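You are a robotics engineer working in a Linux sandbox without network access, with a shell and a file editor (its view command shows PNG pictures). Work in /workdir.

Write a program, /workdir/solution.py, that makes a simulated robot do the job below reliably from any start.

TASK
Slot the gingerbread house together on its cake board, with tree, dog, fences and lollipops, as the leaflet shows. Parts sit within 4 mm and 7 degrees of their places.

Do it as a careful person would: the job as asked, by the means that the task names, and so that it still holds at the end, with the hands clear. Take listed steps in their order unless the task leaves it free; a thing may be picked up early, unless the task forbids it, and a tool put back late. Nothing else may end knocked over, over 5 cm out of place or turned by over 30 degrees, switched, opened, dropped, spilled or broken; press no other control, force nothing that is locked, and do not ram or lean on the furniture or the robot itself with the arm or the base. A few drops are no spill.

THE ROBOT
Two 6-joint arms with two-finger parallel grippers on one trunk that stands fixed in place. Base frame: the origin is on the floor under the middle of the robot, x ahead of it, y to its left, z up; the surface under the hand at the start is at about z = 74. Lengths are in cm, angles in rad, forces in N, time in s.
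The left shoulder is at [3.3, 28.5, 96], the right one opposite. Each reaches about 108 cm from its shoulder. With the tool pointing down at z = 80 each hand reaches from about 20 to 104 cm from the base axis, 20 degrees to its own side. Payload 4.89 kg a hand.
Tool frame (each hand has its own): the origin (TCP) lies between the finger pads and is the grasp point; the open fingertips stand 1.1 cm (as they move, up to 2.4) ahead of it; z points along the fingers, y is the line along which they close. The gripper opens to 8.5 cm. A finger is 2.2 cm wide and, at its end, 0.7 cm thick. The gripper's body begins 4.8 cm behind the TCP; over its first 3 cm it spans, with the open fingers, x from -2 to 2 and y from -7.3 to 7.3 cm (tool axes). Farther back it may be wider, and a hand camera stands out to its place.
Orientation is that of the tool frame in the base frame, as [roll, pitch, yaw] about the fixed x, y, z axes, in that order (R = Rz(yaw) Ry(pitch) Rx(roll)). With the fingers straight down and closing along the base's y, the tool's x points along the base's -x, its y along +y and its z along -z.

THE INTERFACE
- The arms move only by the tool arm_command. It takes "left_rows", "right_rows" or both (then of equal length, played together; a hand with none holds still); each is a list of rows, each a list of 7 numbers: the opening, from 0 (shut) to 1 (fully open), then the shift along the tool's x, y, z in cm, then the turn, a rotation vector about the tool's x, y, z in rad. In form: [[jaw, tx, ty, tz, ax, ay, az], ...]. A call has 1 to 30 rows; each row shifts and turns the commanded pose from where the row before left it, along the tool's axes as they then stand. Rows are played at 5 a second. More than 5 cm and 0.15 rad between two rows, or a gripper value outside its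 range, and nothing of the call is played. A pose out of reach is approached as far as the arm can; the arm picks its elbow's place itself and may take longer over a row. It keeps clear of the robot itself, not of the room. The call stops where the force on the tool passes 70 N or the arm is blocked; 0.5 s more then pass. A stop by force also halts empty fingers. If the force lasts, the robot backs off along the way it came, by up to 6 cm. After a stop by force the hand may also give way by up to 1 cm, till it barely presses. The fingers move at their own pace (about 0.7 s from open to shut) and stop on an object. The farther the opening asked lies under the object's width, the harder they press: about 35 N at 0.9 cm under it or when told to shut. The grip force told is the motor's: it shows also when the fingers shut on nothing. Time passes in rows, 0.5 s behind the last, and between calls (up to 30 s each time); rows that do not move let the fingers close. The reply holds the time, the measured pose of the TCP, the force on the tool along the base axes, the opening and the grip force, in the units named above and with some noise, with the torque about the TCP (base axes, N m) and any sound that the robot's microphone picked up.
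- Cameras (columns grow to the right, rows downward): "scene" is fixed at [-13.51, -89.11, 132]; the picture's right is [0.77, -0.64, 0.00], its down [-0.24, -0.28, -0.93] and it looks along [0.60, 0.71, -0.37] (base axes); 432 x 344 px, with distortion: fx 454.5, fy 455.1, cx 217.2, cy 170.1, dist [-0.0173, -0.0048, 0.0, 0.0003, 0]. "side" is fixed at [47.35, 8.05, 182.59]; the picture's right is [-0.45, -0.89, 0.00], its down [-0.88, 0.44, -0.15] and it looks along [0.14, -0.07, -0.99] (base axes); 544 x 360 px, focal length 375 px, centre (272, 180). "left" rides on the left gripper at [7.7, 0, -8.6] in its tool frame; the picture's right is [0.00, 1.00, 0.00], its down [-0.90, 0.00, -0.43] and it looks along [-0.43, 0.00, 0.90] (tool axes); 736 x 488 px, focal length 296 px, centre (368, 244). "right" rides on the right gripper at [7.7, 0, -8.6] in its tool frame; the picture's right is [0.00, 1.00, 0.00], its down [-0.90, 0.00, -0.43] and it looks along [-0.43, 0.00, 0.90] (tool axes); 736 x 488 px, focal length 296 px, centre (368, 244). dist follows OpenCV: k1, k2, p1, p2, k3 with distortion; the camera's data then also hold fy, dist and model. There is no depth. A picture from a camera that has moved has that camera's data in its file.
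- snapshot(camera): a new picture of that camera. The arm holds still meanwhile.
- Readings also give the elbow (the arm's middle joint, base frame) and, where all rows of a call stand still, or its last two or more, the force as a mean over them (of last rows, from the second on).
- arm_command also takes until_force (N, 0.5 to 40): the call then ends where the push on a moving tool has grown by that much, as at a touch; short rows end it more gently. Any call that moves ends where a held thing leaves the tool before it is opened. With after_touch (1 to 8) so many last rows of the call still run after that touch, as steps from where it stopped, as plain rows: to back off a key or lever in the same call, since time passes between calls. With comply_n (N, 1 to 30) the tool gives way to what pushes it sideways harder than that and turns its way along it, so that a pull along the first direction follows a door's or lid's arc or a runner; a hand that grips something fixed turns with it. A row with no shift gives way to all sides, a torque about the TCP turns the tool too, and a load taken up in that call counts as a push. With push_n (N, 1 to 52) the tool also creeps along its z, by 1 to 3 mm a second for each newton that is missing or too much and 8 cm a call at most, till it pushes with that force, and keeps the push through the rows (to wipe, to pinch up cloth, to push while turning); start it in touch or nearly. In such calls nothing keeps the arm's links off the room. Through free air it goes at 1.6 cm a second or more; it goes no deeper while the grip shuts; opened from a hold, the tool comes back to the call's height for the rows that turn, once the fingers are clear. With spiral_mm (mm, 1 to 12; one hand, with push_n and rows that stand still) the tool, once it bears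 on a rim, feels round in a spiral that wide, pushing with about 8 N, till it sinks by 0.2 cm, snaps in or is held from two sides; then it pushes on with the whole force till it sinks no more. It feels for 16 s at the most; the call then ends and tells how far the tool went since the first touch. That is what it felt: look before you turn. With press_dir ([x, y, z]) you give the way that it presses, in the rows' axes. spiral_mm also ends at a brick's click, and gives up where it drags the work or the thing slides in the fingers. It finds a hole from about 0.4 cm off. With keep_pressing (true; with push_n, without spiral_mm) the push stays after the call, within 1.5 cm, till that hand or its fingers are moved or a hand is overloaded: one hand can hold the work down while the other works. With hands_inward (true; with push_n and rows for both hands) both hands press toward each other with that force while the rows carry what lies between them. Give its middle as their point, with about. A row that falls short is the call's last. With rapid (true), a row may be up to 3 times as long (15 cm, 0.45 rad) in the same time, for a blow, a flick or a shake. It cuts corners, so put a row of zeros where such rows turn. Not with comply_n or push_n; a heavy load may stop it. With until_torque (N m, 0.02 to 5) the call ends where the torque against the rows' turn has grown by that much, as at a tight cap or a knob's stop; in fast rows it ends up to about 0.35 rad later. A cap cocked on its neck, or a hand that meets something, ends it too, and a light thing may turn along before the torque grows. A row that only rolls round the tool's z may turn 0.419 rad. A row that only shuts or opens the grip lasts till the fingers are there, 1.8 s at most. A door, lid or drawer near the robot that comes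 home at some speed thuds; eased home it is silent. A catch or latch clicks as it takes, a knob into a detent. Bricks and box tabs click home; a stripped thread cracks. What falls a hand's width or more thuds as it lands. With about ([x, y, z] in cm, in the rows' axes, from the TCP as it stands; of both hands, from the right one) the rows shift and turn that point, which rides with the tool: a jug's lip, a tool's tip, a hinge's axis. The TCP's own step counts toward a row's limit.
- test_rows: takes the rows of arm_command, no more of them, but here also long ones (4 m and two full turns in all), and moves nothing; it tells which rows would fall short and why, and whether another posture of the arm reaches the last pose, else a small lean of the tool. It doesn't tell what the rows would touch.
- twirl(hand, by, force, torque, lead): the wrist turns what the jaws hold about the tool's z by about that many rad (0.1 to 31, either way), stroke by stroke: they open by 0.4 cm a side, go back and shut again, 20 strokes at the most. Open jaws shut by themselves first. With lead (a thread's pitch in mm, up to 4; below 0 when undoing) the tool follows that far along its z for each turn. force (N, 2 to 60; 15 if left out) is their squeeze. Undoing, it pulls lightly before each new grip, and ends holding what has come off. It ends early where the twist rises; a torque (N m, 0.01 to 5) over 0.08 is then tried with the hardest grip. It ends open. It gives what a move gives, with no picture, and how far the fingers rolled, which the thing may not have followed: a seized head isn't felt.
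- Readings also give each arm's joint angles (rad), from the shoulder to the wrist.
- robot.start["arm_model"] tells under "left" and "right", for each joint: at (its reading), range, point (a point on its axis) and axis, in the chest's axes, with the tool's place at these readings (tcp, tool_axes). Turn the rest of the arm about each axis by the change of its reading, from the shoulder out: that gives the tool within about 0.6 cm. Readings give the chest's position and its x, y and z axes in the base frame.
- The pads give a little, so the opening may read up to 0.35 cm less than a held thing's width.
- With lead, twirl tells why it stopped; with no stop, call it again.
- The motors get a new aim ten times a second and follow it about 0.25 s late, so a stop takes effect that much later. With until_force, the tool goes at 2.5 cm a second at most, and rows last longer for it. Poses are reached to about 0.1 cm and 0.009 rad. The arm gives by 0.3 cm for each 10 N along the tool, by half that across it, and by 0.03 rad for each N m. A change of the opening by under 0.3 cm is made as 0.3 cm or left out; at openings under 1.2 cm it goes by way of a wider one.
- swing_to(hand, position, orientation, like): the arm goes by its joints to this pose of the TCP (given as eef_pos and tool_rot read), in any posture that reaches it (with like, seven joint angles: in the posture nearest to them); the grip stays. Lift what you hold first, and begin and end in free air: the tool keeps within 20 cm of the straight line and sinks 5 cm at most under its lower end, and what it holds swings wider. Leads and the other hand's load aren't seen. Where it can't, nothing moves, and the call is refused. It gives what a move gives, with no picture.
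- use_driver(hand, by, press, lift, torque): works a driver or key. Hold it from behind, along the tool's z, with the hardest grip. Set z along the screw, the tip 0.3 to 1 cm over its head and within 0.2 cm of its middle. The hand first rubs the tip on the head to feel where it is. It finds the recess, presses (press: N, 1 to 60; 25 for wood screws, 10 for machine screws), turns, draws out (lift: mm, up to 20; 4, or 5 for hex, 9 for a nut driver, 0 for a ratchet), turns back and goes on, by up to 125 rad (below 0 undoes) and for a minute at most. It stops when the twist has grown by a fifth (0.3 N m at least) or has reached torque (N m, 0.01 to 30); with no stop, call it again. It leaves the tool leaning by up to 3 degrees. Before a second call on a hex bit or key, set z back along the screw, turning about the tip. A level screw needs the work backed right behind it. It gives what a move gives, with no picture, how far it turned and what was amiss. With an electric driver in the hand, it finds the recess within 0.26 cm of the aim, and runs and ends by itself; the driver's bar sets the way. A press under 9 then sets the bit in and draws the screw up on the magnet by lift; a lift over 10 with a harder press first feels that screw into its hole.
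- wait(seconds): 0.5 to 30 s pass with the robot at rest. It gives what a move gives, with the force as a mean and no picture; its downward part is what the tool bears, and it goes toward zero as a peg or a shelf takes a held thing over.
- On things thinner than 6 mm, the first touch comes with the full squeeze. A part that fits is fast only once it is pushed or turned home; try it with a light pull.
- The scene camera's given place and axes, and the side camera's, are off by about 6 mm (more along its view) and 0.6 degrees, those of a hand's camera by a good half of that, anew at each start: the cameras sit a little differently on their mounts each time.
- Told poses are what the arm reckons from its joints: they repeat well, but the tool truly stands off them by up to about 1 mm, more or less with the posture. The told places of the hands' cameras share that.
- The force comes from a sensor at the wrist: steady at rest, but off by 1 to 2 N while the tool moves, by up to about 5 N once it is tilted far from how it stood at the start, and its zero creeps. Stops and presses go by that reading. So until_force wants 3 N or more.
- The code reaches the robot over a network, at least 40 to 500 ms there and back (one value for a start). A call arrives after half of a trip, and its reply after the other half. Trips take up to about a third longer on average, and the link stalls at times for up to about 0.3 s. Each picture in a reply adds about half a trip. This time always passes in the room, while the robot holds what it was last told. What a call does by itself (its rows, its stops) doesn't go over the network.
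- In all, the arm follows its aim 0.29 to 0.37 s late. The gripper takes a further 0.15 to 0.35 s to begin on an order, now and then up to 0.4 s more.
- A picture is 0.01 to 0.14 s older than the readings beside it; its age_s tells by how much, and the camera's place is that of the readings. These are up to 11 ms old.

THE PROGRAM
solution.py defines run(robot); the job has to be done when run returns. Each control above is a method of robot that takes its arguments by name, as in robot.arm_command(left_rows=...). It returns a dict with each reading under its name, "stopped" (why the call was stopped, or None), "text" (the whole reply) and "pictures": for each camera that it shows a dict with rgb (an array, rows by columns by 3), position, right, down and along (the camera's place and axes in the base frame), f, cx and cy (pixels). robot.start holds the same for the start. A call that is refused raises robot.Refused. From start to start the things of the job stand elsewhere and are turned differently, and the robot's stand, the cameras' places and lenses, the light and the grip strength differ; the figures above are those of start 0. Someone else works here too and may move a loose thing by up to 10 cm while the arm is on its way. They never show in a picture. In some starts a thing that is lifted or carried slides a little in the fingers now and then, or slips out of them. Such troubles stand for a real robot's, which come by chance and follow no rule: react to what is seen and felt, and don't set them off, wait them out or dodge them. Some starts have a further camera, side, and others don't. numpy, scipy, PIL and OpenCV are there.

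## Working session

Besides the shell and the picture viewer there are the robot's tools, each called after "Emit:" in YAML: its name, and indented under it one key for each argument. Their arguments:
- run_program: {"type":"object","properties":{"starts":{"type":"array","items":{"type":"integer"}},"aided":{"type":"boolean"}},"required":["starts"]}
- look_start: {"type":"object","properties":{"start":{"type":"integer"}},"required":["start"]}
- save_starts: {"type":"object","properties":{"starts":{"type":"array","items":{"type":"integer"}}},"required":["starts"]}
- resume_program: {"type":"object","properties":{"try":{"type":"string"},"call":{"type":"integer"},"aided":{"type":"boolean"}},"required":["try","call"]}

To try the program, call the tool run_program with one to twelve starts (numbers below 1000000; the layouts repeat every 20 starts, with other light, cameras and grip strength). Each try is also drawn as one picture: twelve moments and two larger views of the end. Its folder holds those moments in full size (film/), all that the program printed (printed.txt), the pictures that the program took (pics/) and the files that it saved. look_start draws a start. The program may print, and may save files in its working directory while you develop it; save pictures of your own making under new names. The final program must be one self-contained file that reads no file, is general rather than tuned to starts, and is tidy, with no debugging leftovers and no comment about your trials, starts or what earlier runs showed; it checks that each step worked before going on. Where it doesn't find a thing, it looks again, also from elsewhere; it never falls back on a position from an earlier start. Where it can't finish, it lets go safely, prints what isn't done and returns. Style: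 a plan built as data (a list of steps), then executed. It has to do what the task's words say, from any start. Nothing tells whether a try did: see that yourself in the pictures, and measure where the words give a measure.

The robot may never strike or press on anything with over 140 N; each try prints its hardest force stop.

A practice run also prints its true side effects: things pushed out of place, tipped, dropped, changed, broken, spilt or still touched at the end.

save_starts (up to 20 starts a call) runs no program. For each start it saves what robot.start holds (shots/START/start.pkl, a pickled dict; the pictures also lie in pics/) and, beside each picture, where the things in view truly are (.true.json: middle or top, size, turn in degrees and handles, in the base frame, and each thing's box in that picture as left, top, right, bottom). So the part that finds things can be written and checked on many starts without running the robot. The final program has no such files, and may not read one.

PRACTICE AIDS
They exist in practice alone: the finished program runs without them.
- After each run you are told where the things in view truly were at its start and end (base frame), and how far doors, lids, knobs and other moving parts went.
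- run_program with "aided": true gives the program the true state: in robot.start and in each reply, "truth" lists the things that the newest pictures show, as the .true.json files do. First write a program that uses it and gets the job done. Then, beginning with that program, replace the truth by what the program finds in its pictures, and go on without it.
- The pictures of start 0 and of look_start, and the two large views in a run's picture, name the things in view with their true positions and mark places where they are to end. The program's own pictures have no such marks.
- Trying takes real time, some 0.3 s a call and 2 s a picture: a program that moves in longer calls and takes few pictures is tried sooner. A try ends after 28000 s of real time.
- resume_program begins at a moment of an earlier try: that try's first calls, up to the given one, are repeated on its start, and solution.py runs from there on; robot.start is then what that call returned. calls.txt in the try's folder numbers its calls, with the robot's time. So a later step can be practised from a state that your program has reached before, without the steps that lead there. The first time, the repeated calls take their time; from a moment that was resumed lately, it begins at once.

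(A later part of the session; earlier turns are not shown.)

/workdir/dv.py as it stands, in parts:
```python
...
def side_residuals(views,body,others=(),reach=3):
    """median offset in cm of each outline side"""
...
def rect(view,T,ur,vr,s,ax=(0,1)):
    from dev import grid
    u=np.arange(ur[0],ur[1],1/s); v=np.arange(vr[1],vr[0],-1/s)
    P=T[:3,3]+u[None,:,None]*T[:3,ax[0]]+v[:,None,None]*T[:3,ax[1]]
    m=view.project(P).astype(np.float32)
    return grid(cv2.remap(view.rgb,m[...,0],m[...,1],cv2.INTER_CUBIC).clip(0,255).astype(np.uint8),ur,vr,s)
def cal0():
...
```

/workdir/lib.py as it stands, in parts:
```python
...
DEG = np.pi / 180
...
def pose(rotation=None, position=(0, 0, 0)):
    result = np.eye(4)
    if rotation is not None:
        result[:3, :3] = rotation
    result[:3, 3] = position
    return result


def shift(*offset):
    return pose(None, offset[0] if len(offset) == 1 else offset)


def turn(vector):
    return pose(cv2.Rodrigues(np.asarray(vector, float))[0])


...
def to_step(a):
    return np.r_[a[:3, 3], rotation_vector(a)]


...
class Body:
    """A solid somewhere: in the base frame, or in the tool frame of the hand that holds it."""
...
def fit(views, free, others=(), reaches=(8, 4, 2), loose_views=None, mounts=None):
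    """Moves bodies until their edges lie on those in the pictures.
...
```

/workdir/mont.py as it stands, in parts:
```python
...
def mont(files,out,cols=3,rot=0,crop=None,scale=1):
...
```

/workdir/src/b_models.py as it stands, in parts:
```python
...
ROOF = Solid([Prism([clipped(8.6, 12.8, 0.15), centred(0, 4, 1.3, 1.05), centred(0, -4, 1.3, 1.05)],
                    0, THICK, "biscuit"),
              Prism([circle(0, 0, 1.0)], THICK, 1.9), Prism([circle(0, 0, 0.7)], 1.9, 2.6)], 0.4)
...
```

```bash
cd /workdir && cat src/d_motion.py; cat build.py devrun.py exp1.py
```

```text
# ----------------------------------------------------------------- motion

HANDS = ("left", "right")
DOWN = pose(np.diag([-1.0, 1.0, -1.0]))


class Trouble(Exception):
    """A step didn't work out."""


def other(hand):
    return HANDS[hand == "left"]


def from_reading(position, angles):
    roll, pitch, yaw = angles
    return shift(position) @ turn(yaw * Z) @ turn(pitch * Y) @ turn(roll * X)


class Arm:
    """The kinematics of one arm, elbow up.

    A posture is: pan, the upper arm's lean, the elbow's bend, the lean of the
    wrist's link, the tool's angle to the shoulder's axis, and the tool's roll.
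    """

    def __init__(self, model, chest):
        base, shoulder, _, elbow, wrist, knuckle, flange = np.array(model["point"]) + chest
        tool_z = np.array(model["axis"][6]) * np.sign(np.array(model["axis"][6]) @ (model["tcp"] + chest - flange))
        side = unit(np.array(model["axis"][1]))
        self.base = base
        self.upper_offset, self.fore_offset, self.wrist_offset = (np.array([shoulder, elbow, knuckle]) - base) @ side
        self.upper = np.linalg.norm(np.cross(elbow - shoulder, side))
        self.fore = np.linalg.norm(np.cross(wrist - elbow, side))
        self.link = np.linalg.norm(np.cross(flange - knuckle, tool_z))
        self.hand = (model["tcp"] + chest - knuckle) @ tool_z
        self.ranges = np.array(model["range"])

    def posture(self, tool, strict=True):
        """The posture for a tool pose; None where that is out of reach or too near a limit."""
        tool_z = tool[:3, 2]
        centre = tool[:3, 3] - self.hand * tool_z - self.base
        pan = np.arctan2(centre[1], centre[0]) - np.arcsin(np.clip(self.wrist_offset / np.hypot(*centre[:2]), -1, 1))
        out, side = np.array([np.cos(pan), np.sin(pan), 0]), np.array([-np.sin(pan), np.cos(pan), 0])
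        link_axis = unit(np.cross(tool_z, side))
        radial, height = (centre - self.link * link_axis) @ out, centre[2] - self.link * link_axis[2]
        cosine = (radial ** 2 + height ** 2 - self.upper ** 2 - self.fore ** 2) / (2 * self.upper * self.fore)
        bend = np.arccos(np.clip(cosine, -1, 1))
        lean = np.arctan2(radial, height) - np.arctan2(self.fore * np.sin(bend), self.upper + self.fore * np.cos(bend))
        roll = np.arctan2(np.cross(link_axis, -tool[:3, 0]) @ tool_z, -link_axis @ tool[:3, 0])
        result = np.array([pan, lean, bend, np.arctan2(link_axis @ out, link_axis[2]), np.arccos(tool_z @ side), roll])
        return result if not strict or self.allows(result) else None

    def allows(self, posture):
        _, lean, bend, link_lean, tool_angle, roll = posture
        wrist = lean + bend + np.pi / 2 - link_lean
        return (0.3 < bend < self.ranges[3][1] - 0.25 and self.ranges[1][0] + 0.2 < lean < self.ranges[1][1] - 0.2
                and 0.1 < wrist < 3.4 and np.sin(tool_angle) > 0.4 and abs(roll) < self.ranges[6][1] - 0.1)

    def _chain(self, posture):
        pan, lean, bend, link_lean, tool_angle, _ = posture
        out, side = np.array([np.cos(pan), np.sin(pan), 0]), np.array([-np.sin(pan), np.cos(pan), 0])
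        upper, fore, link_axis = (np.sin(a) * out + np.cos(a) * Z for a in (lean, lean + bend, link_lean))
        elbow = self.base + self.upper * upper
        tool_z = np.cos(tool_angle) * side + np.sin(tool_angle) * np.cross(side, link_axis)
        return side, elbow, elbow + self.fore * fore, link_axis, tool_z

    def tool(self, posture):
        side, _, wrist, link_axis, tool_z = self._chain(posture)
        position = wrist + self.wrist_offset * side + self.link * link_axis + self.hand * tool_z
        return axes(np.cross(link_axis, tool_z), tool_z, position) @ turn(posture[5] * Z)

    def balls(self, posture):
        """Balls that cover the arm up to the gripper, as rows of centre and radius."""
        side, elbow, wrist, link_axis, tool_z = self._chain(posture)
        knuckle = wrist + self.wrist_offset * side
        centre = knuckle + self.link * link_axis
        inward = np.sign(self.wrist_offset) * side
        rods = [(self.base + self.upper_offset * side, elbow + self.upper_offset * side, 7.0, 6),
                (elbow + self.fore_offset * side, wrist + self.fore_offset * side, 5.2, 9),
                (wrist - 2 * inward, knuckle, 4.8, 4), (knuckle - 2 * link_axis, centre, 4.8, 4),
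                (centre - 2 * tool_z, centre + 9 * tool_z, 4.6, 4)]
        return np.vstack([np.c_[np.linspace(a, b, count), np.full(count, radius)] for a, b, radius, count in rods])


class Rig:
    """The robot and what it knows of the things around it."""

    def __init__(self, robot):
        self.robot = robot
        self.reading = robot.start
        chest = np.array(robot.start["chest position"])
        self.arms = {hand: Arm(robot.start["arm_model"][hand], chest) for hand in HANDS}
        self.aim = {hand: self.tool(hand) for hand in HANDS}
        self.order = {hand: self.opening(hand) for hand in HANDS}
        self.nominal = {hand: inverse(self.tool(hand)) @ self._camera(robot.start["pictures"][hand]) for hand in HANDS}
        self.mounts = {hand: Mount(self.nominal[hand]) for hand in HANDS}
        self.bodies = []

    # readings

    def tool(self, hand):
        return from_reading(self.reading[f"{hand}_eef_pos"], self.reading[f"{hand}_tool_rot"])

    def opening(self, hand):
        return self.reading[f"{hand}_grip_width"]

    def force(self, hand):
        return np.array(self.reading[f"{hand}_contact_force"])

    def where(self, body):
        return body.pose if body.hand is None else self.tool(body.hand) @ body.pose

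    def held(self, hand):
        return [body for body in self.bodies if body.hand == hand]

    @staticmethod
    def _camera(picture):
        return axes(picture["down"], picture["along"], picture["position"])

    def view(self, hand, picture=None):
        picture = picture or self.robot.snapshot(camera=hand)["pictures"][hand]
        tools = {name: self.tool(name) for name in HANDS}
        tools[hand] = self._camera(picture) @ inverse(self.nominal[hand])
        openings = {name: self.opening(name) + 0.2 * bool(self.held(name)) for name in HANDS}
        return View(hand, picture, tools, openings, self.mounts[hand])

    # commands

    def play(self, hand, poses, opening=None, rest=0, **options):
        """Leads the tool through the poses.  Returns False if the robot stopped on the way."""
        if opening is not None:
            self.order[hand] = float(np.clip(opening, 0, FULL_OPENING))
        jaw, rows, last = self.order[hand] / FULL_OPENING, [], self.aim[hand]
        for target in poses:
            distance, angle = gap(last, target)
            count = int(max(distance / 4.5, angle / 0.14)) + 1
            for goal in [between(last, target, (k + 1) / count) for k in range(count)]:
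                rows.append([jaw, *map(float, to_step(inverse(last) @ goal))])
                last = goal
        rows += [[jaw, 0, 0, 0, 0, 0, 0]] * rest
        for first in range(0, len(rows), 30):
            self.reading = self.robot.arm_command(**{f"{hand}_rows": rows[first:first + 30]}, **options)
            if self.reading["stopped"]:
                break
        distance, angle = gap(last, self.tool(hand))
        arrived = not self.reading["stopped"] and distance < 0.6 and angle < 0.05
        self.aim[hand] = last if arrived and "push_n" not in options and "comply_n" not in options else self.tool(hand)
        return arrived

    def line(self, hand, goal, step=3.0, **options):
        """Moves the tool straight to a pose, by so many cm a row."""
        start = self.aim[hand]
        count = int(gap(start, goal)[0] / step) + 1
        return self.play(hand, [between(start, goal, (k + 1) / count) for k in range(count)], **options)

    def set_opening(self, hand, opening):
        self.play(hand, [], opening, rest=5)
        return self.opening(hand)

    def settle(self, hand, goal, points, tolerance, tries=4):
        """Corrects the tool's pose until points that ride with it are within the tolerances of their aims."""
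        for attempt in range(tries + 1):
            error = carry(inverse(goal) @ self.tool(hand), points) - points
            if (np.abs(error) < tolerance).all() or attempt == tries:
                return error
            self.aim[hand] = self.tool(hand)
            self.play(hand, [goal], rest=3)

    # clearances

    def hand_room(self, tool, opening, load=(), ignore=(), within=2.0):
        """The least gap between the things at rest and a gripper at this pose with its load."""
        movers = [(gripper(opening), tool)] + [(solid, tool @ offset) for solid, offset in load]
        room = min(within, min(carry(place, solid.skin)[:, 2].min() for solid, place in movers) - TABLE)
        for body in self.bodies:
            if body.hand is None and body not in ignore:
                for solid, place in movers:
                    room = min(room, clearance(solid, place, body.solid, body.pose, max(room, 0.01)))
        return room

    def _shape(self, hand, posture, load):
        """Balls that cover a whole arm with its gripper and its load."""
        tool = self.arms[hand].tool(posture)
        fingers = np.array([[0, 0, -11, 4.6], [0, 3.5, -6, 3.2], [0, -3.5, -6, 3.2], [0, 3, -0.5, 2.8],
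                            [0, -3, -0.5, 2.8], [8.4, 0, -10.2, 3.3]])
        extra = [np.r_[carry(tool @ offset, solid.middle), solid.radius * 0.85] for solid, offset in load]
        return np.vstack([self.arms[hand].balls(posture), np.c_[carry(tool, fingers[:, :3]), fingers[:, 3]], *extra])

    def load(self, hand):
        return [(body.solid, body.pose) for body in self.held(hand)]

    def arm_room(self, hand, posture):
        """The least gap between the arm's links and the things at rest."""
        balls = self.arms[hand].balls(posture)[6:]
        room = (balls[:, 2] - balls[:, 3]).min() - TABLE
        for body in self.bodies:
            local = carry(inverse(body.pose), balls[:, :3])
            if body.hand is None and np.linalg.norm(local - body.solid.middle, axis=1).min() < body.solid.radius + 9:
                room = min(room, (body.solid.distance(local, 9) - balls[:, 3]).min())
        return room

    def arms_room(self, hand, posture, load=None, opposite=None):
        """The least gap between this arm and the other one."""
        name = other(hand)
        opposite = self.arms[name].posture(self.tool(name), False) if opposite is None else opposite
        a = self._shape(hand, posture, self.load(hand) if load is None else load)
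        b = self._shape(name, opposite, self.load(name))
        return (np.linalg.norm(a[:, None, :3] - b[:, :3], axis=2) - a[:, 3:] - b[:, 3]).min()

    def is_clear(self, hand, posture, room=1.0, opening=None, apart=2.5):
        opening = max(self.order[hand], self.opening(hand)) if opening is None else opening
        return (self.arms_room(hand, posture) > apart and self.arm_room(hand, posture) > 1.5
                and self.hand_room(self.arms[hand].tool(posture), opening, self.load(hand), within=room + 0.1) > room)

    # paths

    def _stretch(self, hand, first, last, pace):
        arm = self.arms[hand]
        distance, _ = gap(arm.tool(first), arm.tool(last))
        change = np.abs(last - first)
        count = int(max(distance / pace, np.linalg.norm([change[0] + change[5], change[3], change[4]]) / 0.12)) + 1
        return [first + (last - first) * (k + 1) / count for k in range(count)]

    def route(self, hand, goal, opening=None):
        """Tool poses that lead to the goal clear of everything, or None."""
        arm, start = self.arms[hand], self.aim[hand]
        first, last = arm.posture(start, False), arm.posture(goal)
        if last is None:
            return None

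        def raised(tool, height):
            for back in (0, 4, 10, 18):
                toward = unit((arm.base - tool[:3, 3]) * (1, 1, 0))
                posture = arm.posture(shift(max(height - tool[2, 3], 0) * Z + back * toward) @ tool)
                if posture is not None:
                    return posture

        low = min(start[2, 3], goal[2, 3])
        plans = [[first, last]]
        plans += [[first, raised(start, low + rise), raised(goal, low + rise), last] for rise in (3, 6, 10, 15, 21, 28)]
        home = arm.posture(self.home(hand))
        plans += [[first, raised(start, height), home, raised(goal, height), last] for height in (low + 6, 104, 112)]
        for stops in plans:
            if any(stop is None for stop in stops):
                continue
            postures = [p for a, b in zip(stops, stops[1:]) if np.abs(a - b).max() > 1e-3
                        for p in self._stretch(hand, a, b, 3.0)]
            tools = [arm.tool(posture) for posture in postures]
            ends = [min(np.linalg.norm(tool[:3, 3] - end[:3, 3]) for end in (start, goal)) for tool in tools]
            order = sorted(range(len(tools) - 1), key=lambda k: (k % 4, k))
            if all(self.is_clear(hand, postures[k], min(2.0, 0.1 + 0.25 * ends[k]), opening,
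                                 min(2.5, 0.5 * ends[k] - 2)) for k in order):
                return tools[:-1] + [goal]
        return None

    def home(self, hand):
        return shift(44, 40 if hand == "left" else -40, 104) @ DOWN

    def travel(self, hand, goal, opening=None, rest=3):
        """Takes the hand to a pose through free air; the other arm makes way if it has to."""
        if max(np.divide(gap(self.aim[hand], self.tool(hand)), (0.15, 0.01))) > 1:
            self.aim[hand] = self.tool(hand)
        posture = self.arms[hand].posture(goal)
        if posture is None:
            raise Trouble(f"the {hand} hand can't reach where it has to go")
        widest = max(self.opening(hand), opening or 0)
        path = self.route(hand, goal, widest) if self.arms_room(hand, posture) > 2 else None
        if path is None and gap(self.aim[other(hand)], self.home(other(hand)))[0] > 1:
            retreat = self.route(other(hand), self.home(other(hand)))
            if retreat:
                self.play(other(hand), retreat)
                path = self.route(hand, goal, widest)
        if path is None:
            raise Trouble(f"the {hand} hand finds no clear way")
        if not self.play(hand, path, opening, rest):
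            raise Trouble(f"the {hand} hand was stopped on its way: {self.reading['stopped']}")

    def viewpoint(self, hand, target, distance, heading, dip):
        """The tool pose whose camera looks at the target along this heading, dipping so far under the level."""
        along = np.array([np.cos(heading) * np.cos(dip), np.sin(heading) * np.cos(dip), -np.sin(dip)])
        right = np.array([-np.sin(heading), np.cos(heading), 0])
        camera = axes(np.cross(along, right), along, target - distance * along) @ turn(-0.1 * X)
        return camera @ inverse(self.nominal[hand])
import glob,sys
def text(upto='z'):
    return ''.join(open(f).read() for f in sorted(glob.glob('/workdir/src/*.py')) if f.split('/')[-1][0]<=upto)
if __name__=='__main__':
    t=text()
    open('/workdir/lib.py','w').write(t)
    for extra in sys.argv[1:]: t+='\n\n'+open(extra).read()
    open('/workdir/solution.py','w').write(t)
import pickle as _pk, time as _tm, os as _os
np.set_printoptions(precision=3,suppress=True,linewidth=170)
_LOG=[]
_oldview=Rig.view
def _view(self,hand,picture=None):
    v=_oldview(self,hand,picture)
    _LOG.append(dict(hand=hand,rgb=v.rgb.astype(np.uint8),f=v.focal,tools=v.tools,openings=v.openings,mount=v.mount.pose.copy(),time=self.reading['time'],
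        bodies=[(b.name,b.pose.copy(),b.hand) for b in self.bodies],truth=self.reading.get('truth')))
    v.number=len(_LOG)-1
    return v
Rig.view=_view
def _save():
    for l in _LOG: l['rgb']=cv2.imencode('.png',l['rgb'])[1]
    _pk.dump(_LOG,open('log.pkl','wb'))
def run(robot):
    try: main(robot)
    finally: _save()
def truth_pose(t,z): return shift(*t['centre'][:2],z)@turn(t['yaw']*DEG*Z)
def main(robot):
    r=Rig(robot); T=robot.start['truth']; h='left'
    def th(n,i=0): return [t for t in T if t['name']==n][i]
    board=Body(BOARD,truth_pose(th('cake board'),76.5),'board')
    g=[Body(GABLE,truth_pose(th(n),74.5),n) for n in('door gable','window gable')]
    w=[Body(WALL,truth_pose(th('gingerbread wall',i),74.5),'wall%d'%i) for i in(0,1)]
    rk=Body(HOUSE_RACK,g[0].pose@shift(0,-2.5,1.5),'house rack')
    r.bodies=[board,rk]+g+w+[Body(LEAFLET,shift(93.6,8.7,74),'leaflet')]
    print([ (r.arms[k].posture(r.tool(k)), gap(r.arms[k].tool(r.arms[k].posture(r.tool(k))),r.tool(k))) for k in HANDS])
    r.travel('right',r.home('right'))
    V=[]
    for az,el,d in ((0,80,30),(-60,60,25),(-110,85,24),(-30,45,28),(40,65,24)):
        r.travel(h,r.viewpoint(h,board.pose[:3,3],d,az*DEG,el*DEG),rest=4); V.append(r.view(h))
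    m=fit(V,{board:[.5,.5,.1,.003,.003,.02]},r.bodies,(16,16,8,4,2),mounts=[(r.mounts[h],[.5]*3+[.01]*3)]); r.mounts[h].margin=.15
    m=fit(V,{board:[.5,.5,.1,.003,.003,.02]},r.bodies,(3,2),{v:[.03]*3+[.0005]*3 for v in V},[(r.mounts[h],[.5]*3+[.01]*3)])
    print('cal',m[board].share,to_step(board.pose),to_step(inverse(r.nominal[h])@r.mounts[h].pose))
    def do(b,seat,tip,half,entry,near=()):
        best=None
        for flip in(0,1):
            G=shift(0,0,tip+2.35)@DOWN@turn(flip*np.pi*Z)
            for f2 in (0,1):
                S=seat@turn(f2*np.pi*Z)
                a,c=r.arms[h].posture(b.pose@G),r.arms[h].posture(board.pose@S@G)
                if a is None or c is None: continue
                cost=abs(a[5])+abs(c[5])
                if best is None or cost<best[0]: best=(cost,G,S)
        _,G,S=best
        r.travel(h,shift(0,0,4.5)@b.pose@G,2.2); v=r.view(h)
        m=fit([v],{b:[.1,.1,.05,.01,.003,.01]},r.bodies,(4,2)); print(b.name,'pick',m[b].share,to_step(b.pose))
        r.line(h,b.pose@G,1,rest=3); r.settle(h,b.pose@G,np.zeros((1,3)),.05,2); print(r.set_opening(h,0),r.force(h))
        b.pose=inverse(r.tool(h))@b.pose; b.hand=h; print('in hand',to_step(G@b.pose))
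        r.line(h,shift(0,0,3)@r.aim[h],1)
        def goal(up): return board.pose@shift(0,0,up)@S@inverse(b.pose)
        r.travel(h,goal(entry+1.0),rest=4); v=r.view(h)
        m=fit([v],{b:[.05,.1,.05,.01,.003,.01],board:[.2,.2,.05,.002,.002,.01],**{n:[.05,.03,.02,.04,.002,.003] for n in near}},r.bodies,(4,2,2))
        print('hover',m[b].share,m[b].expected,to_step(G@b.pose),m[board].share,to_step(board.pose))
        for n in near: print('  near',m[n].share,to_step(inverse(board.pose)@n.pose))
        pts=carry(b.pose,[[half,0,0],[-half,0,0]])
        r.line(h,goal(entry+.2),.3,rest=3)
        for k in range(4):
            e=r.settle(h,goal(entry+.2),pts,(.03,.015,.1),1); print('  err',e[0],e[1])
            if (np.abs(e)<(.03,.015,.1)).all(): break
        def rep(tag): print('  ',tag,to_step(inverse(board.pose@S)@r.where(b)),r.force(h),r.reading[h+'_wrist_torque'],r.reading['stopped'] and r.reading['stopped'][:40])
        rep('before')
        r.line(h,goal(-.3),.15,until_force=4); rep('down')
        if to_step(inverse(board.pose@S)@r.where(b))[2]>.25:
            r.play(h,[],rest=5,push_n=10,spiral_mm=3); rep('spiral'); print(r.reading['text'].split('chest axes')[1][50:])
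        r.play(h,[],rest=3); rep('rest')
        r.set_opening(h,1.4); r.set_opening(h,2.2); b.pose=r.where(b); b.hand=None
        r.line(h,shift(0,0,5)@r.aim[h],1,rest=3); v=r.view(h)
        m=fit([v],{b:[.05,.03,.02,.04,.002,.003],board:[.2,.2,.05,.002,.002,.01]},r.bodies,(6,3,2)); print('after',m[b].share,to_step(inverse(board.pose@S)@b.pose),to_step(board.pose))
        print([(t['name'],t['centre'],t['tilt']) for t in r.reading['truth'] if 'gable' in t['name'] or 'wall' in t['name'] or 'board' in t['name']])
    do(g[0],shift(6,-1.2,-1.5),9.9,7,1.5)
    do(g[1],shift(6,6.8,-1.5),9.9,7,1.5)
    do(w[0],shift(.4,2.8,0)@turn(np.pi/2*Z),4.5,4,8.1,g)
    do(w[1],shift(11.6,2.8,0)@turn(np.pi/2*Z),4.5,4,8.1,g)
```

```bash
cd /workdir && sed -i 's/self.order = {hand: self.opening(hand) for hand in HANDS}/self.order = {hand: min(self.opening(hand), FULL_OPENING) for hand in HANDS}/' src/d_motion.py && python3 build.py devrun.py exp1.py && cat dv.py mont.py
```

```text
import pickle,time,glob,json
from lib import *
from mont import mont
from base import rpy2R
np.set_printoptions(precision=3,suppress=True,linewidth=170)
def campose(c):
    M=np.stack([c['right'],c['down'],c['along']],1); u,_,vt=np.linalg.svd(M); return pose(u@vt,c['position'])
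def old_views(path,mounts=None):
    L=pickle.load(open(path,'rb')); V=[]; mounts=mounts or {}
    for l in L:
        h=l['cam']; tools={k:pose(rpy2R(l['last'][k+'_tool_rot']),l['last'][k+'_eef_pos']) for k in('left','right')}
        l['m']=inverse(tools[h])@campose(l['pic'])
        if h not in mounts: mounts[h]=Mount(l['m']); mounts[h].nom=l['m']
        tools[h]=campose(l['pic'])@inverse(mounts[h].nom)
        v=View(h,l['pic'],tools,{k:l['last'][k+'_grip_width'] for k in tools},mounts[h]); v.tag=l['tag']; v.truth=l['truth']; v.m=l['m']; V.append(v)
    return V,mounts
def draw(view,bodies,others=(),scale=2,reach=2,crop=None,grip=False):
    im=cv2.resize(view.rgb.astype(np.uint8),None,fx=scale,fy=scale,interpolation=cv2.INTER_CUBIC)
    allb=list(bodies)+[o for o in others if o not in bodies]; P=[]
    for b in bodies:
        idx=visible_edges(view,b,allb)
        if not len(idx): continue
        px,n,_=edge_pixels(view,b,idx); off,sc=find_edges(view,px,n,b.solid.tones[idx],b.solid.edges[idx,12]>0,reach); P.append(px)
        for p,o,s in zip(px,off,sc):
            c=(0,255,0) if s>.2 and abs(o)<.6 else (255,255,0) if s>.2 and abs(o)<1.2 else (255,0,255)
            cv2.circle(im,tuple(int(x) for x in ((p+.5)*scale-.5)*16),int(16*max(1,scale/3)),c,-1,cv2.LINE_AA,4)
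    if grip:
        for h in view.tools:
            for p in view.project(carry(view.where(Body(None,np.eye(4),hand=h)),gripper(view.openings[h]).outline)):
                if view.framed(p): cv2.circle(im,tuple(int(x) for x in (p+.5)*scale),1,(0,255,255),-1)
    if crop=='auto' and P:
        P=np.vstack(P); a=np.maximum(P.min(0)-15,0)*scale; b=(P.max(0)+15)*scale; im=im[int(a[1]):int(b[1]),int(a[0]):int(b[0])]
    elif crop and crop!='auto': im=im[int(crop[1]*scale):int(crop[3]*scale),int(crop[0]*scale):int(crop[2]*scale)]
    return np.ascontiguousarray(im)
def side_residuals(views,body,others=(),reach=3):
    """median offset in cm of each outline side"""
    out={}
    for v in views:
        idx=visible_edges(v,body,[body]+list(others))
        if not len(idx): continue
        px,n,_=edge_pixels(v,body,idx); off,sc=find_edges(v,px,n,body.solid.tones[idx],body.solid.edges[idx,12]>0,reach)
        E=body.solid.edges[idx]; W=v.where(body)
        gain=((v.project(carry(W,E[:,:3]+.01*E[:,9:12]))-px)*n).sum(1)/.01
        for e,o,s,g in zip(E,off,sc,gain):
            if s>.3 and g>4: out.setdefault((tuple(e[9:12].round(2)),round(float(e[:3]@e[9:12]),2)),[]).append((o/g,*e[:3]))
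    return out
def rect(view,T,ur,vr,s,ax=(0,1)):
    from dev import grid
    u=np.arange(ur[0],ur[1],1/s); v=np.arange(vr[1],vr[0],-1/s)
    P=T[:3,3]+u[None,:,None]*T[:3,ax[0]]+v[:,None,None]*T[:3,ax[1]]
    m=view.project(P).astype(np.float32)
    return grid(cv2.remap(view.rgb,m[...,0],m[...,1],cv2.INTER_CUBIC).clip(0,255).astype(np.uint8),ur,vr,s)
def cal0():
    V,M=old_views('runs/007_start0/log.pkl')
    for h in M:
        C=[v for v in V if v.tag=='cal' and v.hand==h]
        B=Body(BOARD,shift(63.7,10.2,76.5)@turn(9*DEG*Z))
        fit(C,{B:[.5,.5,.02,.003,.003,.02]},reaches=(16,16,8,4,2),mounts=[(M[h],[.5]*3+[.01]*3)])
        M[h].margin=.15
        fit(C,{B:[.5,.5,.02,.003,.003,.02]},reaches=(3,2),mounts=[(M[h],[.5]*3+[.01]*3)],loose_views={v:[.03]*3+[.0005]*3 for v in C})
    return V,M,B
def overlay(view,body,T,ur,vr,s,ax=(0,2)):
    im=rect(view,view.where(body)@T,ur,vr,s,ax)
    for p in body.solid.prisms:
        for r in p.rings:
            if abs(p.basis[ax[0],0])+abs(p.basis[ax[1],1])>1.9:
                q=np.c_[(r[:,0]-ur[0])*s,(vr[1]-r[:,1])*s]
                cv2.polylines(im,[(q*16).astype(np.int32)],True,(255,255,255),1,cv2.LINE_AA,4)
    return im
import sys
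from PIL import Image
def mont(files,out,cols=3,rot=0,crop=None,scale=1):
    ims=[Image.open(f).convert('RGB') if isinstance(f,str) else Image.fromarray(f) for f in files]
    if rot: ims=[i.rotate(rot) for i in ims]
    if crop: ims=[i.crop(crop) for i in ims]
    if scale!=1: ims=[i.resize((int(i.width*scale),int(i.height*scale)),Image.LANCZOS) for i in ims]
    w=max(i.width for i in ims); h=max(i.height for i in ims)
    W=Image.new('RGB',(w*min(cols,len(ims)),h*((len(ims)+cols-1)//cols)))
    for k,i in enumerate(ims): W.paste(i,((k%cols)*w,(k//cols)*h))
    W.save(out)
```

Emit:
run_program:
  starts: [0]
  aided: true

```text
start 0: the program ran to its end; ended at 200 s after 89 calls; force stops 0; side effects: none; picture: runs/009_start0/film.png
truly, at the start (base frame, cm): cake board middle [63.7, 10.2, 75.3], turned 9.0 degrees; window gable middle [82.9, 36.2, 81.1], turned -101.0 degrees; door gable middle [78.0, 37.2, 81.1], turned -101.0 degrees; gingerbread wall middle [68.2, 39.0, 78.0], turned -101.0 degrees; gingerbread wall middle [73.1, 38.1, 78.0], turned -101.0 degrees; roof panel middle [50.4, 34.9, 75.3], turned -167.0 degrees; roof panel middle [51.8, -26.2, 75.3], turned 152.0 degrees; peppermint stick middle [69.6, -30.9, 74.7], turned -101.0 degrees; forked tree half middle [74.5, -16.6, 78.7], turned -90.0 degrees; pointed tree half middle [74.5, -24.4, 79.2], turned -90.0 degrees; gingerbread dog middle [70.5, -20.3, 77.8], turned -90.0 degrees; gingerbread fence middle [66.5, -16.6, 76.7], turned -90.0 degrees; gingerbread fence middle [66.5, -24.4, 76.7], turned -90.0 degrees; red lollipop middle [86.7, -20.6, 74.5], turned 9.0 degrees; yellow lollipop middle [73.9, -8.4, 75.0], turned 42.0 degrees; biscuit rack middle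 [70.5, -20.5, 75.0], turned -90.0 degrees
truly, at the end (base frame, cm): cake board middle [63.7, 10.2, 75.3], turned 9.0 degrees; window gable middle [68.5, 17.8, 81.8], turned -172.0 degrees; door gable middle [69.8, 10.0, 81.8], turned -171.0 degrees; gingerbread wall middle [63.6, 13.0, 80.1], turned 99.0 degrees; gingerbread wall middle [74.7, 14.8, 80.1], turned 99.0 degrees; roof panel middle [50.4, 34.9, 75.3], turned -167.0 degrees; roof panel middle [51.8, -26.2, 75.3], turned 152.0 degrees; peppermint stick middle [69.6, -30.9, 74.7], turned -101.0 degrees; forked tree half middle [74.5, -16.6, 78.7], turned -90.0 degrees; pointed tree half middle [74.5, -24.4, 79.2], turned -90.0 degrees; gingerbread dog middle [70.5, -20.3, 77.8], turned -90.0 degrees; gingerbread fence middle [66.5, -16.6, 76.7], turned -90.0 degrees; gingerbread fence middle [66.5, -24.4, 76.7], turned -90.0 degrees; red lollipop middle [86.7, -20.6, 74.5], turned 9.0 degrees; yellow lollipop middle [73.9, -8.4, 75.0], turned 42.0 degrees; biscuit rack middle [75.5, 37.6, 75.0], turned -101.0 degrees
, [63.7, 10.2, 75.3], 0), ('window gable', [68.5, 17.8, 81.8], 0), ('door gable', [69.8, 10.0, 81.8], 0), ('gingerbread wall', [68.2, 39.0, 78.0], 0), ('gingerbread wall', [73.1, 38.1, 78.0], 0)]
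wall0 pick 0.8026315789473685 [68.138 39.015 74.496 -0.002  0.002 -1.758]
0.57 [0.4 0.2 0.3]
in hand [-0.054 -0.048  0.026 -0.001  0.003  0.006]
hover 0.4 60 [-0.055  0.022  0.024 -0.006  0.003  0.002] 1.0 [63.725 10.231 76.469 -0.    -0.     0.159]
  near 0.4125 [ 5.934 -1.311 -1.3   -0.004  0.042  3.137]
  near 0.5875 [ 5.966  6.741 -1.349 -0.017  0.03   3.117]
  err [ 0.006 -0.048  0.078] [ 0.006 -0.036  0.072]
  err [-0.061  0.065 -0.062] [-0.061  0.078 -0.029]
  err [0.072 0.004 0.002] [ 0.072  0.016 -0.012]
  err [-0.018 -0.071  0.022] [-0.018 -0.059  0.008]
   before [-0.018  0.065  8.285  0.001  0.002  0.002] [ 0.5 -0.1 -0.4] [0.01, 0.06, 0.0] None
   down [-0.007  0.126  0.115  0.001  0.002  0.002] [ 0.3 -0.1  0.5] [0.02, 0.0, 0.0] stopped in row 27 (left hand): the force
   rest [-0.007  0.126  0.115  0.001  0.002  0.002] [0.  0.  0.8] [0.03, -0.02, 0.01] None
after 0.2978723404255319 [-0.003  0.112  0.119 -0.007  0.002  0.001] [63.713 10.225 76.466 -0.     0.     0.16 ]
[('cake board', [63.7, 10.2, 75.3], 0), ('window gable', [68.5, 17.8, 81.8], 0), ('door gable', [69.8, 10.0, 81.8], 0), ('gingerbread wall', [63.6, 13.0, 80.1], 0), ('gingerbread wall', [73.1, 38.1, 78.0], 0)]
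wall1 pick 0.7236842105263158 [73.081 38.112 74.497 -0.001  0.002 -1.758]
0.49 [0.5 0.1 0.1]
in hand [ 0.101  0.02   0.027 -0.004 -0.007  0.001]
hover 0.5490196078431373 51 [ 0.106  0.058  0.025 -0.006 -0.007 -0.001] 1.0 [63.737 10.228 76.464 -0.     0.     0.159]
  near 0.7142857142857143 [ 6.017 -1.304 -1.301 -0.002  0.046  3.137]
  near 0.6808510638297872 [ 5.968  6.75  -1.341 -0.017  0.03   3.117]
  err [-0.022 -0.013  0.019] [-0.022 -0.013  0.052]
   before [-0.022  0.014  8.265  0.007 -0.004 -0.   ] [ 0.3 -0.1 -0.3] [0.02, 0.05, 0.01] None
   down [-0.088  0.092  0.164  0.004 -0.002  0.   ] [ 0.1 -0.2  0.6] [0.06, -0.01, 0.01] stopped in row 27 (left hand): the force
   rest [-0.098  0.107  0.164  0.006 -0.002 -0.   ] [ 0.4 -0.2  0.1] [0.07, 0.06, 0.0] None
after 0.36363636363636365 [-0.118  0.115  0.171 -0.002 -0.002 -0.   ] [63.743 10.246 76.452  0.    -0.     0.159]
[('cake board', [63.7, 10.2, 75.3], 0), ('window gable', [68.5, 17.8, 81.8], 0), ('door gable', [69.8, 10.0, 81.8], 0), ('gingerbread wall', [63.6, 13.0, 80.1], 0), ('gingerbread wall', [74.7, 14.8, 80.1], 0)]
```

```bash
cd /workdir && cut -c1-260 runs/009_start0/printed.txt; head -100 runs/009_start0/calls.txt | cut -c1-200
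```

```text
[(array([-0.199,  0.221,  1.488,  1.571,  1.57 , -0.198]), (np.float64(1.5888218580782548e-14), np.float64(4.585609273917609e-17))), (array([-0.022, -0.019,  1.856,  1.571,  1.571, -0.022]), (np.float64(1.9131948672901813e-14), np.float64(6.698752302182109e-17
cal 1.0 [63.72  10.184 76.463  0.    -0.     0.161] [-0.636 -0.154  0.103 -0.004 -0.001 -0.   ]
door gable pick 0.9019607843137255 [77.983 37.145 74.487 -0.001  0.002 -1.756]
0.49 [-0.1  0.1  0.8]
in hand [ 0.043  0.05   0.027  0.003 -0.003 -0.   ]
hover 0.36 75 [ 0.041  0.092  0.027 -0.    -0.003  0.   ] 1.0 [63.753 10.237 76.46   0.001 -0.002  0.161]
  err [ 0.008 -0.098 -0.063] [ 0.008 -0.157 -0.074]
  err [ 0.052 -0.035  0.078] [0.052 0.032 0.067]
  err [-0.05   0.092  0.028] [-0.05   0.034  0.017]
  err [-0.05   0.092  0.028] [-0.05   0.034  0.017]
   before [-0.05  -0.063  1.677 -0.003  0.001 -0.004] [ 0.3 -0.2 -0.6] [0.03, 0.04, 0.01] None
   down [-0.038 -0.057  1.617 -0.001 -0.001 -0.004] [-0.3 -0.6  0.6] [0.03, 0.07, 0.01] stopped in row 4 (left hand): the force 
   spiral [ 0.078  0.099  0.207 -0.005 -0.001 -0.005] [-0.4 -0.1  1.7] [0.02, 0.31, -0.01] stopped in row 5 (left hand): it sank an
1, -0.0001, 1.0]]
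stopped in row 5 (left hand): it sank and bears again, or is held from two sides; the commanded pose is now the measured one
   rest [ 0.054  0.124  0.207 -0.003  0.001 -0.005] [0.4 0.4 0.2] [-0.05, 0.1, 0.0] None
after 0.5098039215686274 [ 0.033  0.092  0.239  0.     0.002 -0.006] [63.726 10.2   76.432  0.001 -0.001  0.161]
[('cake board', [63.7, 10.2, 75.3], 0), ('window gable', [82.9, 36.2, 81.1], 0), ('door gable', [69.8, 10.0, 81.8], 0), ('gingerbread wall', [68.2, 39.0, 78.0], 0), ('gingerbread wall', [73.1, 38.1, 78.0], 0)]
window gable pick 0.9019607843137255 [82.873 36.136 74.482 -0.002  0.004 -1.757]
0.42 [-0.2 -0.5  0.2]
in hand [-0.032 -0.018  0.032 -0.001  0.002  0.004]
hover 0.3924050632911392 79 [-0.025  0.069  0.024 -0.006  0.003  0.002] 1.0 [63.704 10.195 76.452  0.    -0.001  0.162]
  err [-0.036 -0.012  0.044] [-0.036 -0.034  0.02 ]
  err [ 0.023  0.094 -0.106] [ 0.023  0.073 -0.033]
  err [ 0.045 -0.117 -0.055] [ 0.046 -0.012  0.018]
  err [ 0.01  -0.021  0.048] [ 0.011 -0.044 -0.046]
   before [ 0.011  0.032  1.699  0.004  0.007 -0.002] [ 0.2 -0.1 -0.5] [0.01, 0.03, -0.01] None
   down [ 0.055  0.029  1.299  0.004  0.005 -0.002] [ 0.1 -0.3 -0.1] [0.02, 0.09, 0.01] stopped in row 5 (left hand): the force 
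   spiral [ 0.031  0.049  0.161  0.01   0.011 -0.028] [ 4.2 -1.7  7. ] [-0.27, 0.12, 0.4] None
1, -0.0001, 1.0]]
   rest [ 0.029  0.015  0.161  0.008  0.011 -0.03 ] [ 3.3 -1.6  8.6] [-0.23, 0.32, 0.31] None
after 0.4864864864864865 [ 0.053  0.055  0.152 -0.008  0.011 -0.024] [63.711 10.223 76.465 -0.    -0.     0.159]
[('cake board', [63.7, 10.2, 75.3], 0), ('window gable', [68.5, 17.8, 81.8], 0), ('door gable', [69.8, 10.0, 81.8], 0), ('gingerbread wall', [68.2, 39.0, 78.0], 0), ('gingerbread wall', [73.1, 38.1, 78.0], 0)]
wall0 pick 0.8026315789473685 [68.138 39.015 74.496 -0.002  0.002 -1.758]
0.57 [0.4 0.2 0.3]
in hand [-0.054 -0.048  0.026 -0.001  0.003  0.006]
hover 0.4 60 [-0.055  0.022  0.024 -0.006  0.003  0.002] 1.0 [63.725 10.231 76.469 -0.    -0.     0.159]
  near 0.4125 [ 5.934 -1.311 -1.3   -0.004  0.042  3.137]
  near 0.5875 [ 5.966  6.741 -1.349 -0.017  0.03   3.117]
  err [ 0.006 -0.048  0.078] [ 0.006 -0.036  0.072]
  err [-0.061  0.065 -0.062] [-0.061  0.078 -0.029]
  err [0.072 0.004 0.002] [ 0.072  0.016 -0.012]
  err [-0.018 -0.071  0.022] [-0.018 -0.059  0.008]
   before [-0.018  0.065  8.285  0.001  0.002  0.002] [ 0.5 -0.1 -0.4] [0.01, 0.06, 0.0] None
   down [-0.007  0.126  0.115  0.001  0.002  0.002] [ 0.3 -0.1  0.5] [0.02, 0.0, 0.0] stopped in row 27 (left hand): the force
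   rest [-0.007  0.126  0.115  0.001  0.002  0.002] [0.  0.  0.8] [0.03, -0.02, 0.01] None
after 0.2978723404255319 [-0.003  0.112  0.119 -0.007  0.002  0.001] [63.713 10.225 76.466 -0.     0.     0.16 ]
[('cake board', [63.7, 10.2, 75.3], 0), ('window gable', [68.5, 17.8, 81.8], 0), ('door gable', [69.8, 10.0, 81.8], 0), ('gingerbread wall', [63.6, 13.0, 80.1], 0), ('gingerbread wall', [73.1, 38.1, 78.0], 0)]
wall1 pick 0.7236842105263158 [73.081 38.112 74.497 -0.001  0.002 -1.758]
0.49 [0.5 0.1 0.1]
in hand [ 0.101  0.02   0.027 -0.004 -0.007  0.001]
hover 0.5490196078431373 51 [ 0.106  0.058  0.025 -0.006 -0.007 -0.001] 1.0 [63.737 10.228 76.464 -0.     0.     0.159]
  near 0.7142857142857143 [ 6.017 -1.304 -1.301 -0.002  0.046  3.137]
  near 0.6808510638297872 [ 5.968  6.75  -1.341 -0.017  0.03   3.117]
  err [-0.022 -0.013  0.019] [-0.022 -0.013  0.052]
   before [-0.022  0.014  8.265  0.007 -0.004 -0.   ] [ 0.3 -0.1 -0.3] [0.02, 0.05, 0.01] None
   down [-0.088  0.092  0.164  0.004 -0.002  0.   ] [ 0.1 -0.2  0.6] [0.06, -0.01, 0.01] stopped in row 27 (left hand): the force
   rest [-0.098  0.107  0.164  0.006 -0.002 -0.   ] [ 0.4 -0.2  0.1] [0.07, 0.06, 0.0] None
after 0.36363636363636365 [-0.118  0.115  0.171 -0.002 -0.002 -0.   ] [63.743 10.246 76.452  0.    -0.     0.159]
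[('cake board', [63.7, 10.2, 75.3], 0), ('window gable', [68.5, 17.8, 81.8], 0), ('door gable', [69.8, 10.0, 81.8], 0), ('gingerbread wall', [63.6, 13.0, 80.1], 0), ('gingerbread wall', [74.7, 14.8, 80.1], 0)]
1 2.3 s arm_command
2 4.7 s arm_command
3 4.8 s snapshot
4 8.5 s arm_command
5 8.6 s snapshot
6 11.8 s arm_command
7 11.9 s snapshot
8 16.0 s arm_command
9 16.1 s snapshot
10 20.2 s arm_command
11 20.2 s snapshot
12 24.2 s arm_command
13 24.3 s snapshot
14 26.6 s arm_command
15 28.1 s arm_command
16 30.1 s arm_command
17 31.6 s arm_command
18 37.4 s arm_command
19 37.5 s snapshot
20 39.4 s arm_command
21 40.9 s arm_command
22 42.3 s arm_command
23 43.7 s arm_command
24 45.2 s arm_command
25 46.6 s arm_command
26 50.3 s arm_command
27 51.5 s arm_command
28 53.6 s arm_command
29 55.4 s arm_command
30 57.9 s arm_command
31 57.9 s snapshot
32 61.5 s arm_command
33 61.5 s snapshot
34 63.8 s arm_command
35 66.0 s arm_command
36 67.5 s arm_command
37 71.6 s arm_command
38 71.7 s snapshot
39 73.6 s arm_command
40 75.0 s arm_command
41 76.5 s arm_command
42 77.9 s arm_command
43 79.3 s arm_command
44 81.0 s arm_command
45 99.0 s arm_command
46 100.3 s arm_command
47 102.7 s arm_command
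48 104.8 s arm_command
49 107.2 s arm_command
50 107.3 s snapshot
51 110.8 s arm_command
52 110.8 s snapshot
53 113.2 s arm_command
54 115.4 s arm_command
55 116.6 s arm_command
56 123.4 s arm_command
57 125.3 s arm_command
58 125.3 s snapshot
59 127.3 s arm_command
60 128.8 s arm_command
61 130.2 s arm_command
62 131.7 s arm_command
63 133.1 s arm_command
64 139.8 s arm_command
65 145.8 s arm_command
66 147.0 s arm_command
67 148.9 s arm_command
68 150.9 s arm_command
69 153.2 s arm_command
70 153.2 s snapshot
71 160.1 s arm_command
72 161.5 s arm_command
73 161.6 s snapshot
74 163.8 s arm_command
75 165.3 s arm_command
76 167.3 s arm_command
77 168.6 s arm_command
78 175.4 s arm_command
79 176.7 s arm_command
80 176.7 s snapshot
81 178.7 s arm_command
82 180.1 s arm_command
83 186.8 s arm_command
84 192.8 s arm_command
85 194.1 s arm_command
86 196.1 s arm_command
87 198.2 s arm_command
88 200.4 s arm_command
89 200.4 s snapshot
```

View /workdir/runs/009_start0/film.png

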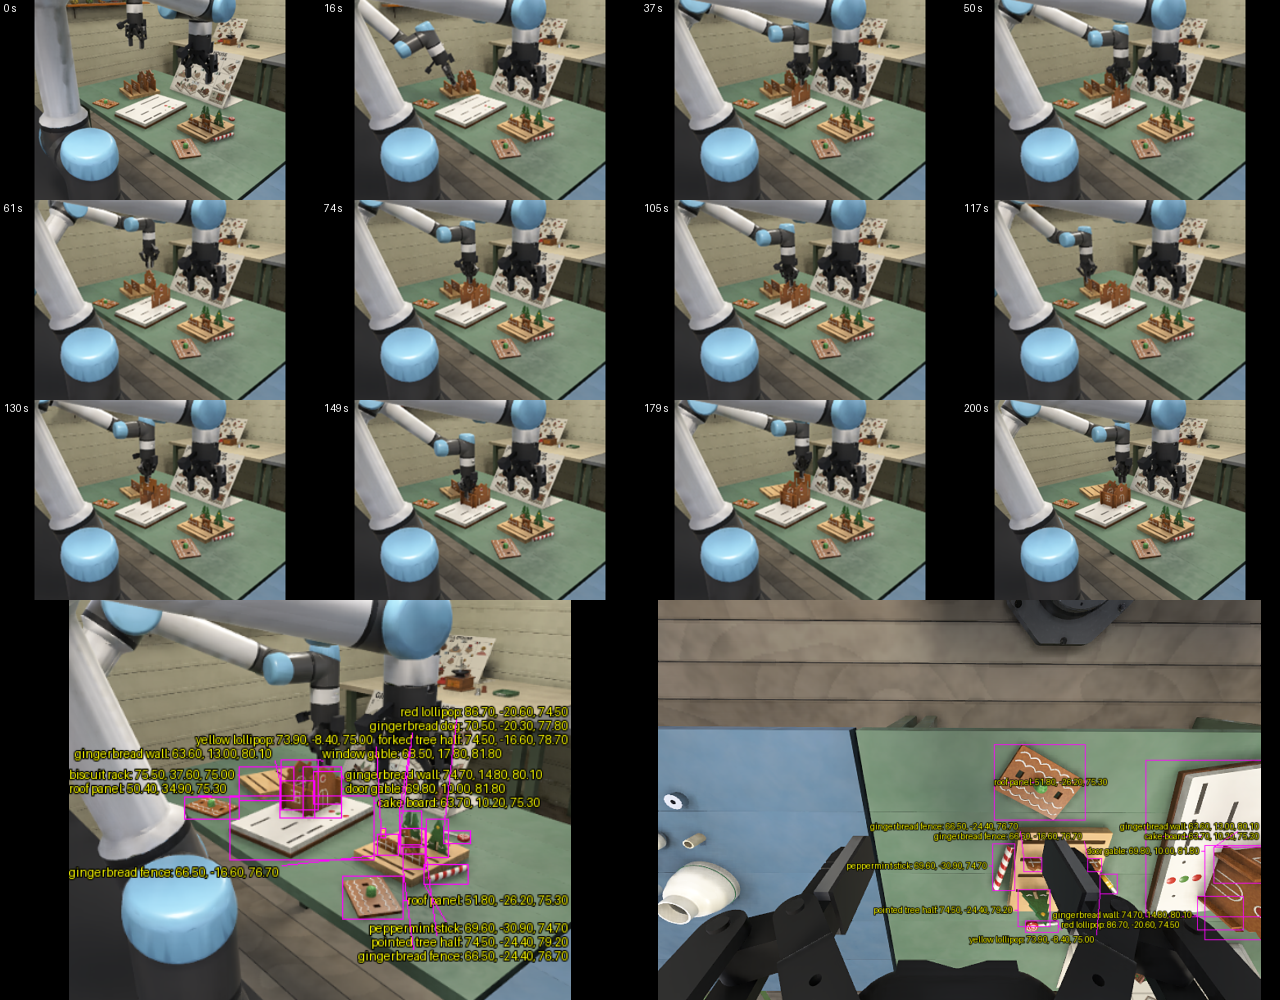

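```bash
cd /workdir && cat dev.py; cat > t3.py <<'E'
from dv import *
V,M,B=cal0()
R=Body(ROOF,shift(51.8,-26.2,74)@turn(152*DEG*Z))
vs=V[15:19]
for a in (0,90):
    R.pose=shift(51.8,-26.2,74)@turn((152+a)*DEG*Z)
    m=fit(vs,{R:[.3,.3,.01,.001,.001,.03]},reaches=(8,4,2)); print(a,m[R].share,to_step(R.pose))
    if m[R].share>.5: break
ims=[rect(v,R.pose@shift(0,0,.7),(-5,5),(-7,7),45) for v in vs]
mont(ims,'pics/a.png',4)
for k,v in sorted(side_residuals(vs,R).items()): print(k,len(v),np.median([x[0] for x in v]).round(3))
E
python3 t3.py
```

```text
import numpy as np, cv2, json, glob
from PIL import Image
from base import *
from mont import mont
def load(f):
    c=json.load(open(f[:-4]+'.json')); c={k:(np.array(v) if isinstance(v,list) else v) for k,v in c.items()}
    c['rgb']=np.array(Image.open(f).convert('RGB')); return c
def camR(c):
    M=np.stack([c['right'],c['down'],c['along']],1); u,_,vt=np.linalg.svd(M); return u@vt
def proj(c,P):
    q=(P-c['position'])@camR(c); return q[...,:2]/q[...,2:]*c['f']+[c['cx'],c['cy']]
def rectify(c,O,U,V,ur,vr,s):
    u=np.arange(ur[0],ur[1],1/s); v=np.arange(vr[1],vr[0],-1/s)
    P=np.array(O)+u[None,:,None]*np.array(U)+v[:,None,None]*np.array(V)
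    m=(proj(c,P)-0.5).astype(np.float32)
    return cv2.remap(c['rgb'],m[...,0],m[...,1],cv2.INTER_CUBIC)
def grid(im,ur,vr,s,step=1):
    im=im.copy(); ov=im.copy()
    for u in np.arange(np.ceil(ur[0]),ur[1],step):
        x=int(round((u-ur[0])*s)); cv2.line(ov,(x,0),(x,im.shape[0]),(0,255,255),1)
        cv2.putText(im,f'{u:g}',(x+2,12),0,.4,(255,255,0),1);cv2.putText(ov,f'{u:g}',(x+2,12),0,.4,(255,255,0),1)
    for v in np.arange(np.ceil(vr[0]),vr[1],step):
        y=int(round((vr[1]-v)*s)); cv2.line(ov,(0,y),(im.shape[1],y),(0,255,255),1)
        cv2.putText(im,f'{v:g}',(0,y-2),0,.4,(255,255,0),1);cv2.putText(ov,f'{v:g}',(0,y-2),0,.4,(255,255,0),1)
    return cv2.addWeighted(im,.65,ov,.35,0)
0 0.8140900195694716 [ 51.802 -26.211  73.999  -0.      0.      2.649]
((np.float64(-1.0), np.float64(0.0), np.float64(0.0)), -0.65) 16 -0.018
((np.float64(-1.0), np.float64(0.0), np.float64(0.0)), 4.3) 98 -0.016
((np.float64(-0.71), np.float64(-0.71), np.float64(0.0)), 7.46) 2 -0.043
((np.float64(-0.71), np.float64(0.71), np.float64(0.0)), 7.46) 3 -0.047
((np.float64(0.0), np.float64(-1.0), np.float64(0.0)), -4.53) 11 0.002
((np.float64(0.0), np.float64(-1.0), np.float64(0.0)), 3.48) 11 0.006
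((np.float64(0.0), np.float64(-1.0), np.float64(0.0)), 6.4) 71 -0.01
((np.float64(0.0), np.float64(1.0), np.float64(0.0)), -4.53) 10 -0.094
((np.float64(0.0), np.float64(1.0), np.float64(0.0)), 3.48) 10 -0.017
((np.float64(0.0), np.float64(1.0), np.float64(0.0)), 6.4) 67 -0.03
((np.float64(0.71), np.float64(-0.71), np.float64(0.0)), 7.46) 4 -0.056
((np.float64(0.71), np.float64(0.71), np.float64(0.0)), 7.46) 6 -0.073
((np.float64(1.0), np.float64(0.0), np.float64(0.0)), -0.65) 19 -0.031
((np.float64(1.0), np.float64(0.0), np.float64(0.0)), 4.3) 111 -0.009
```

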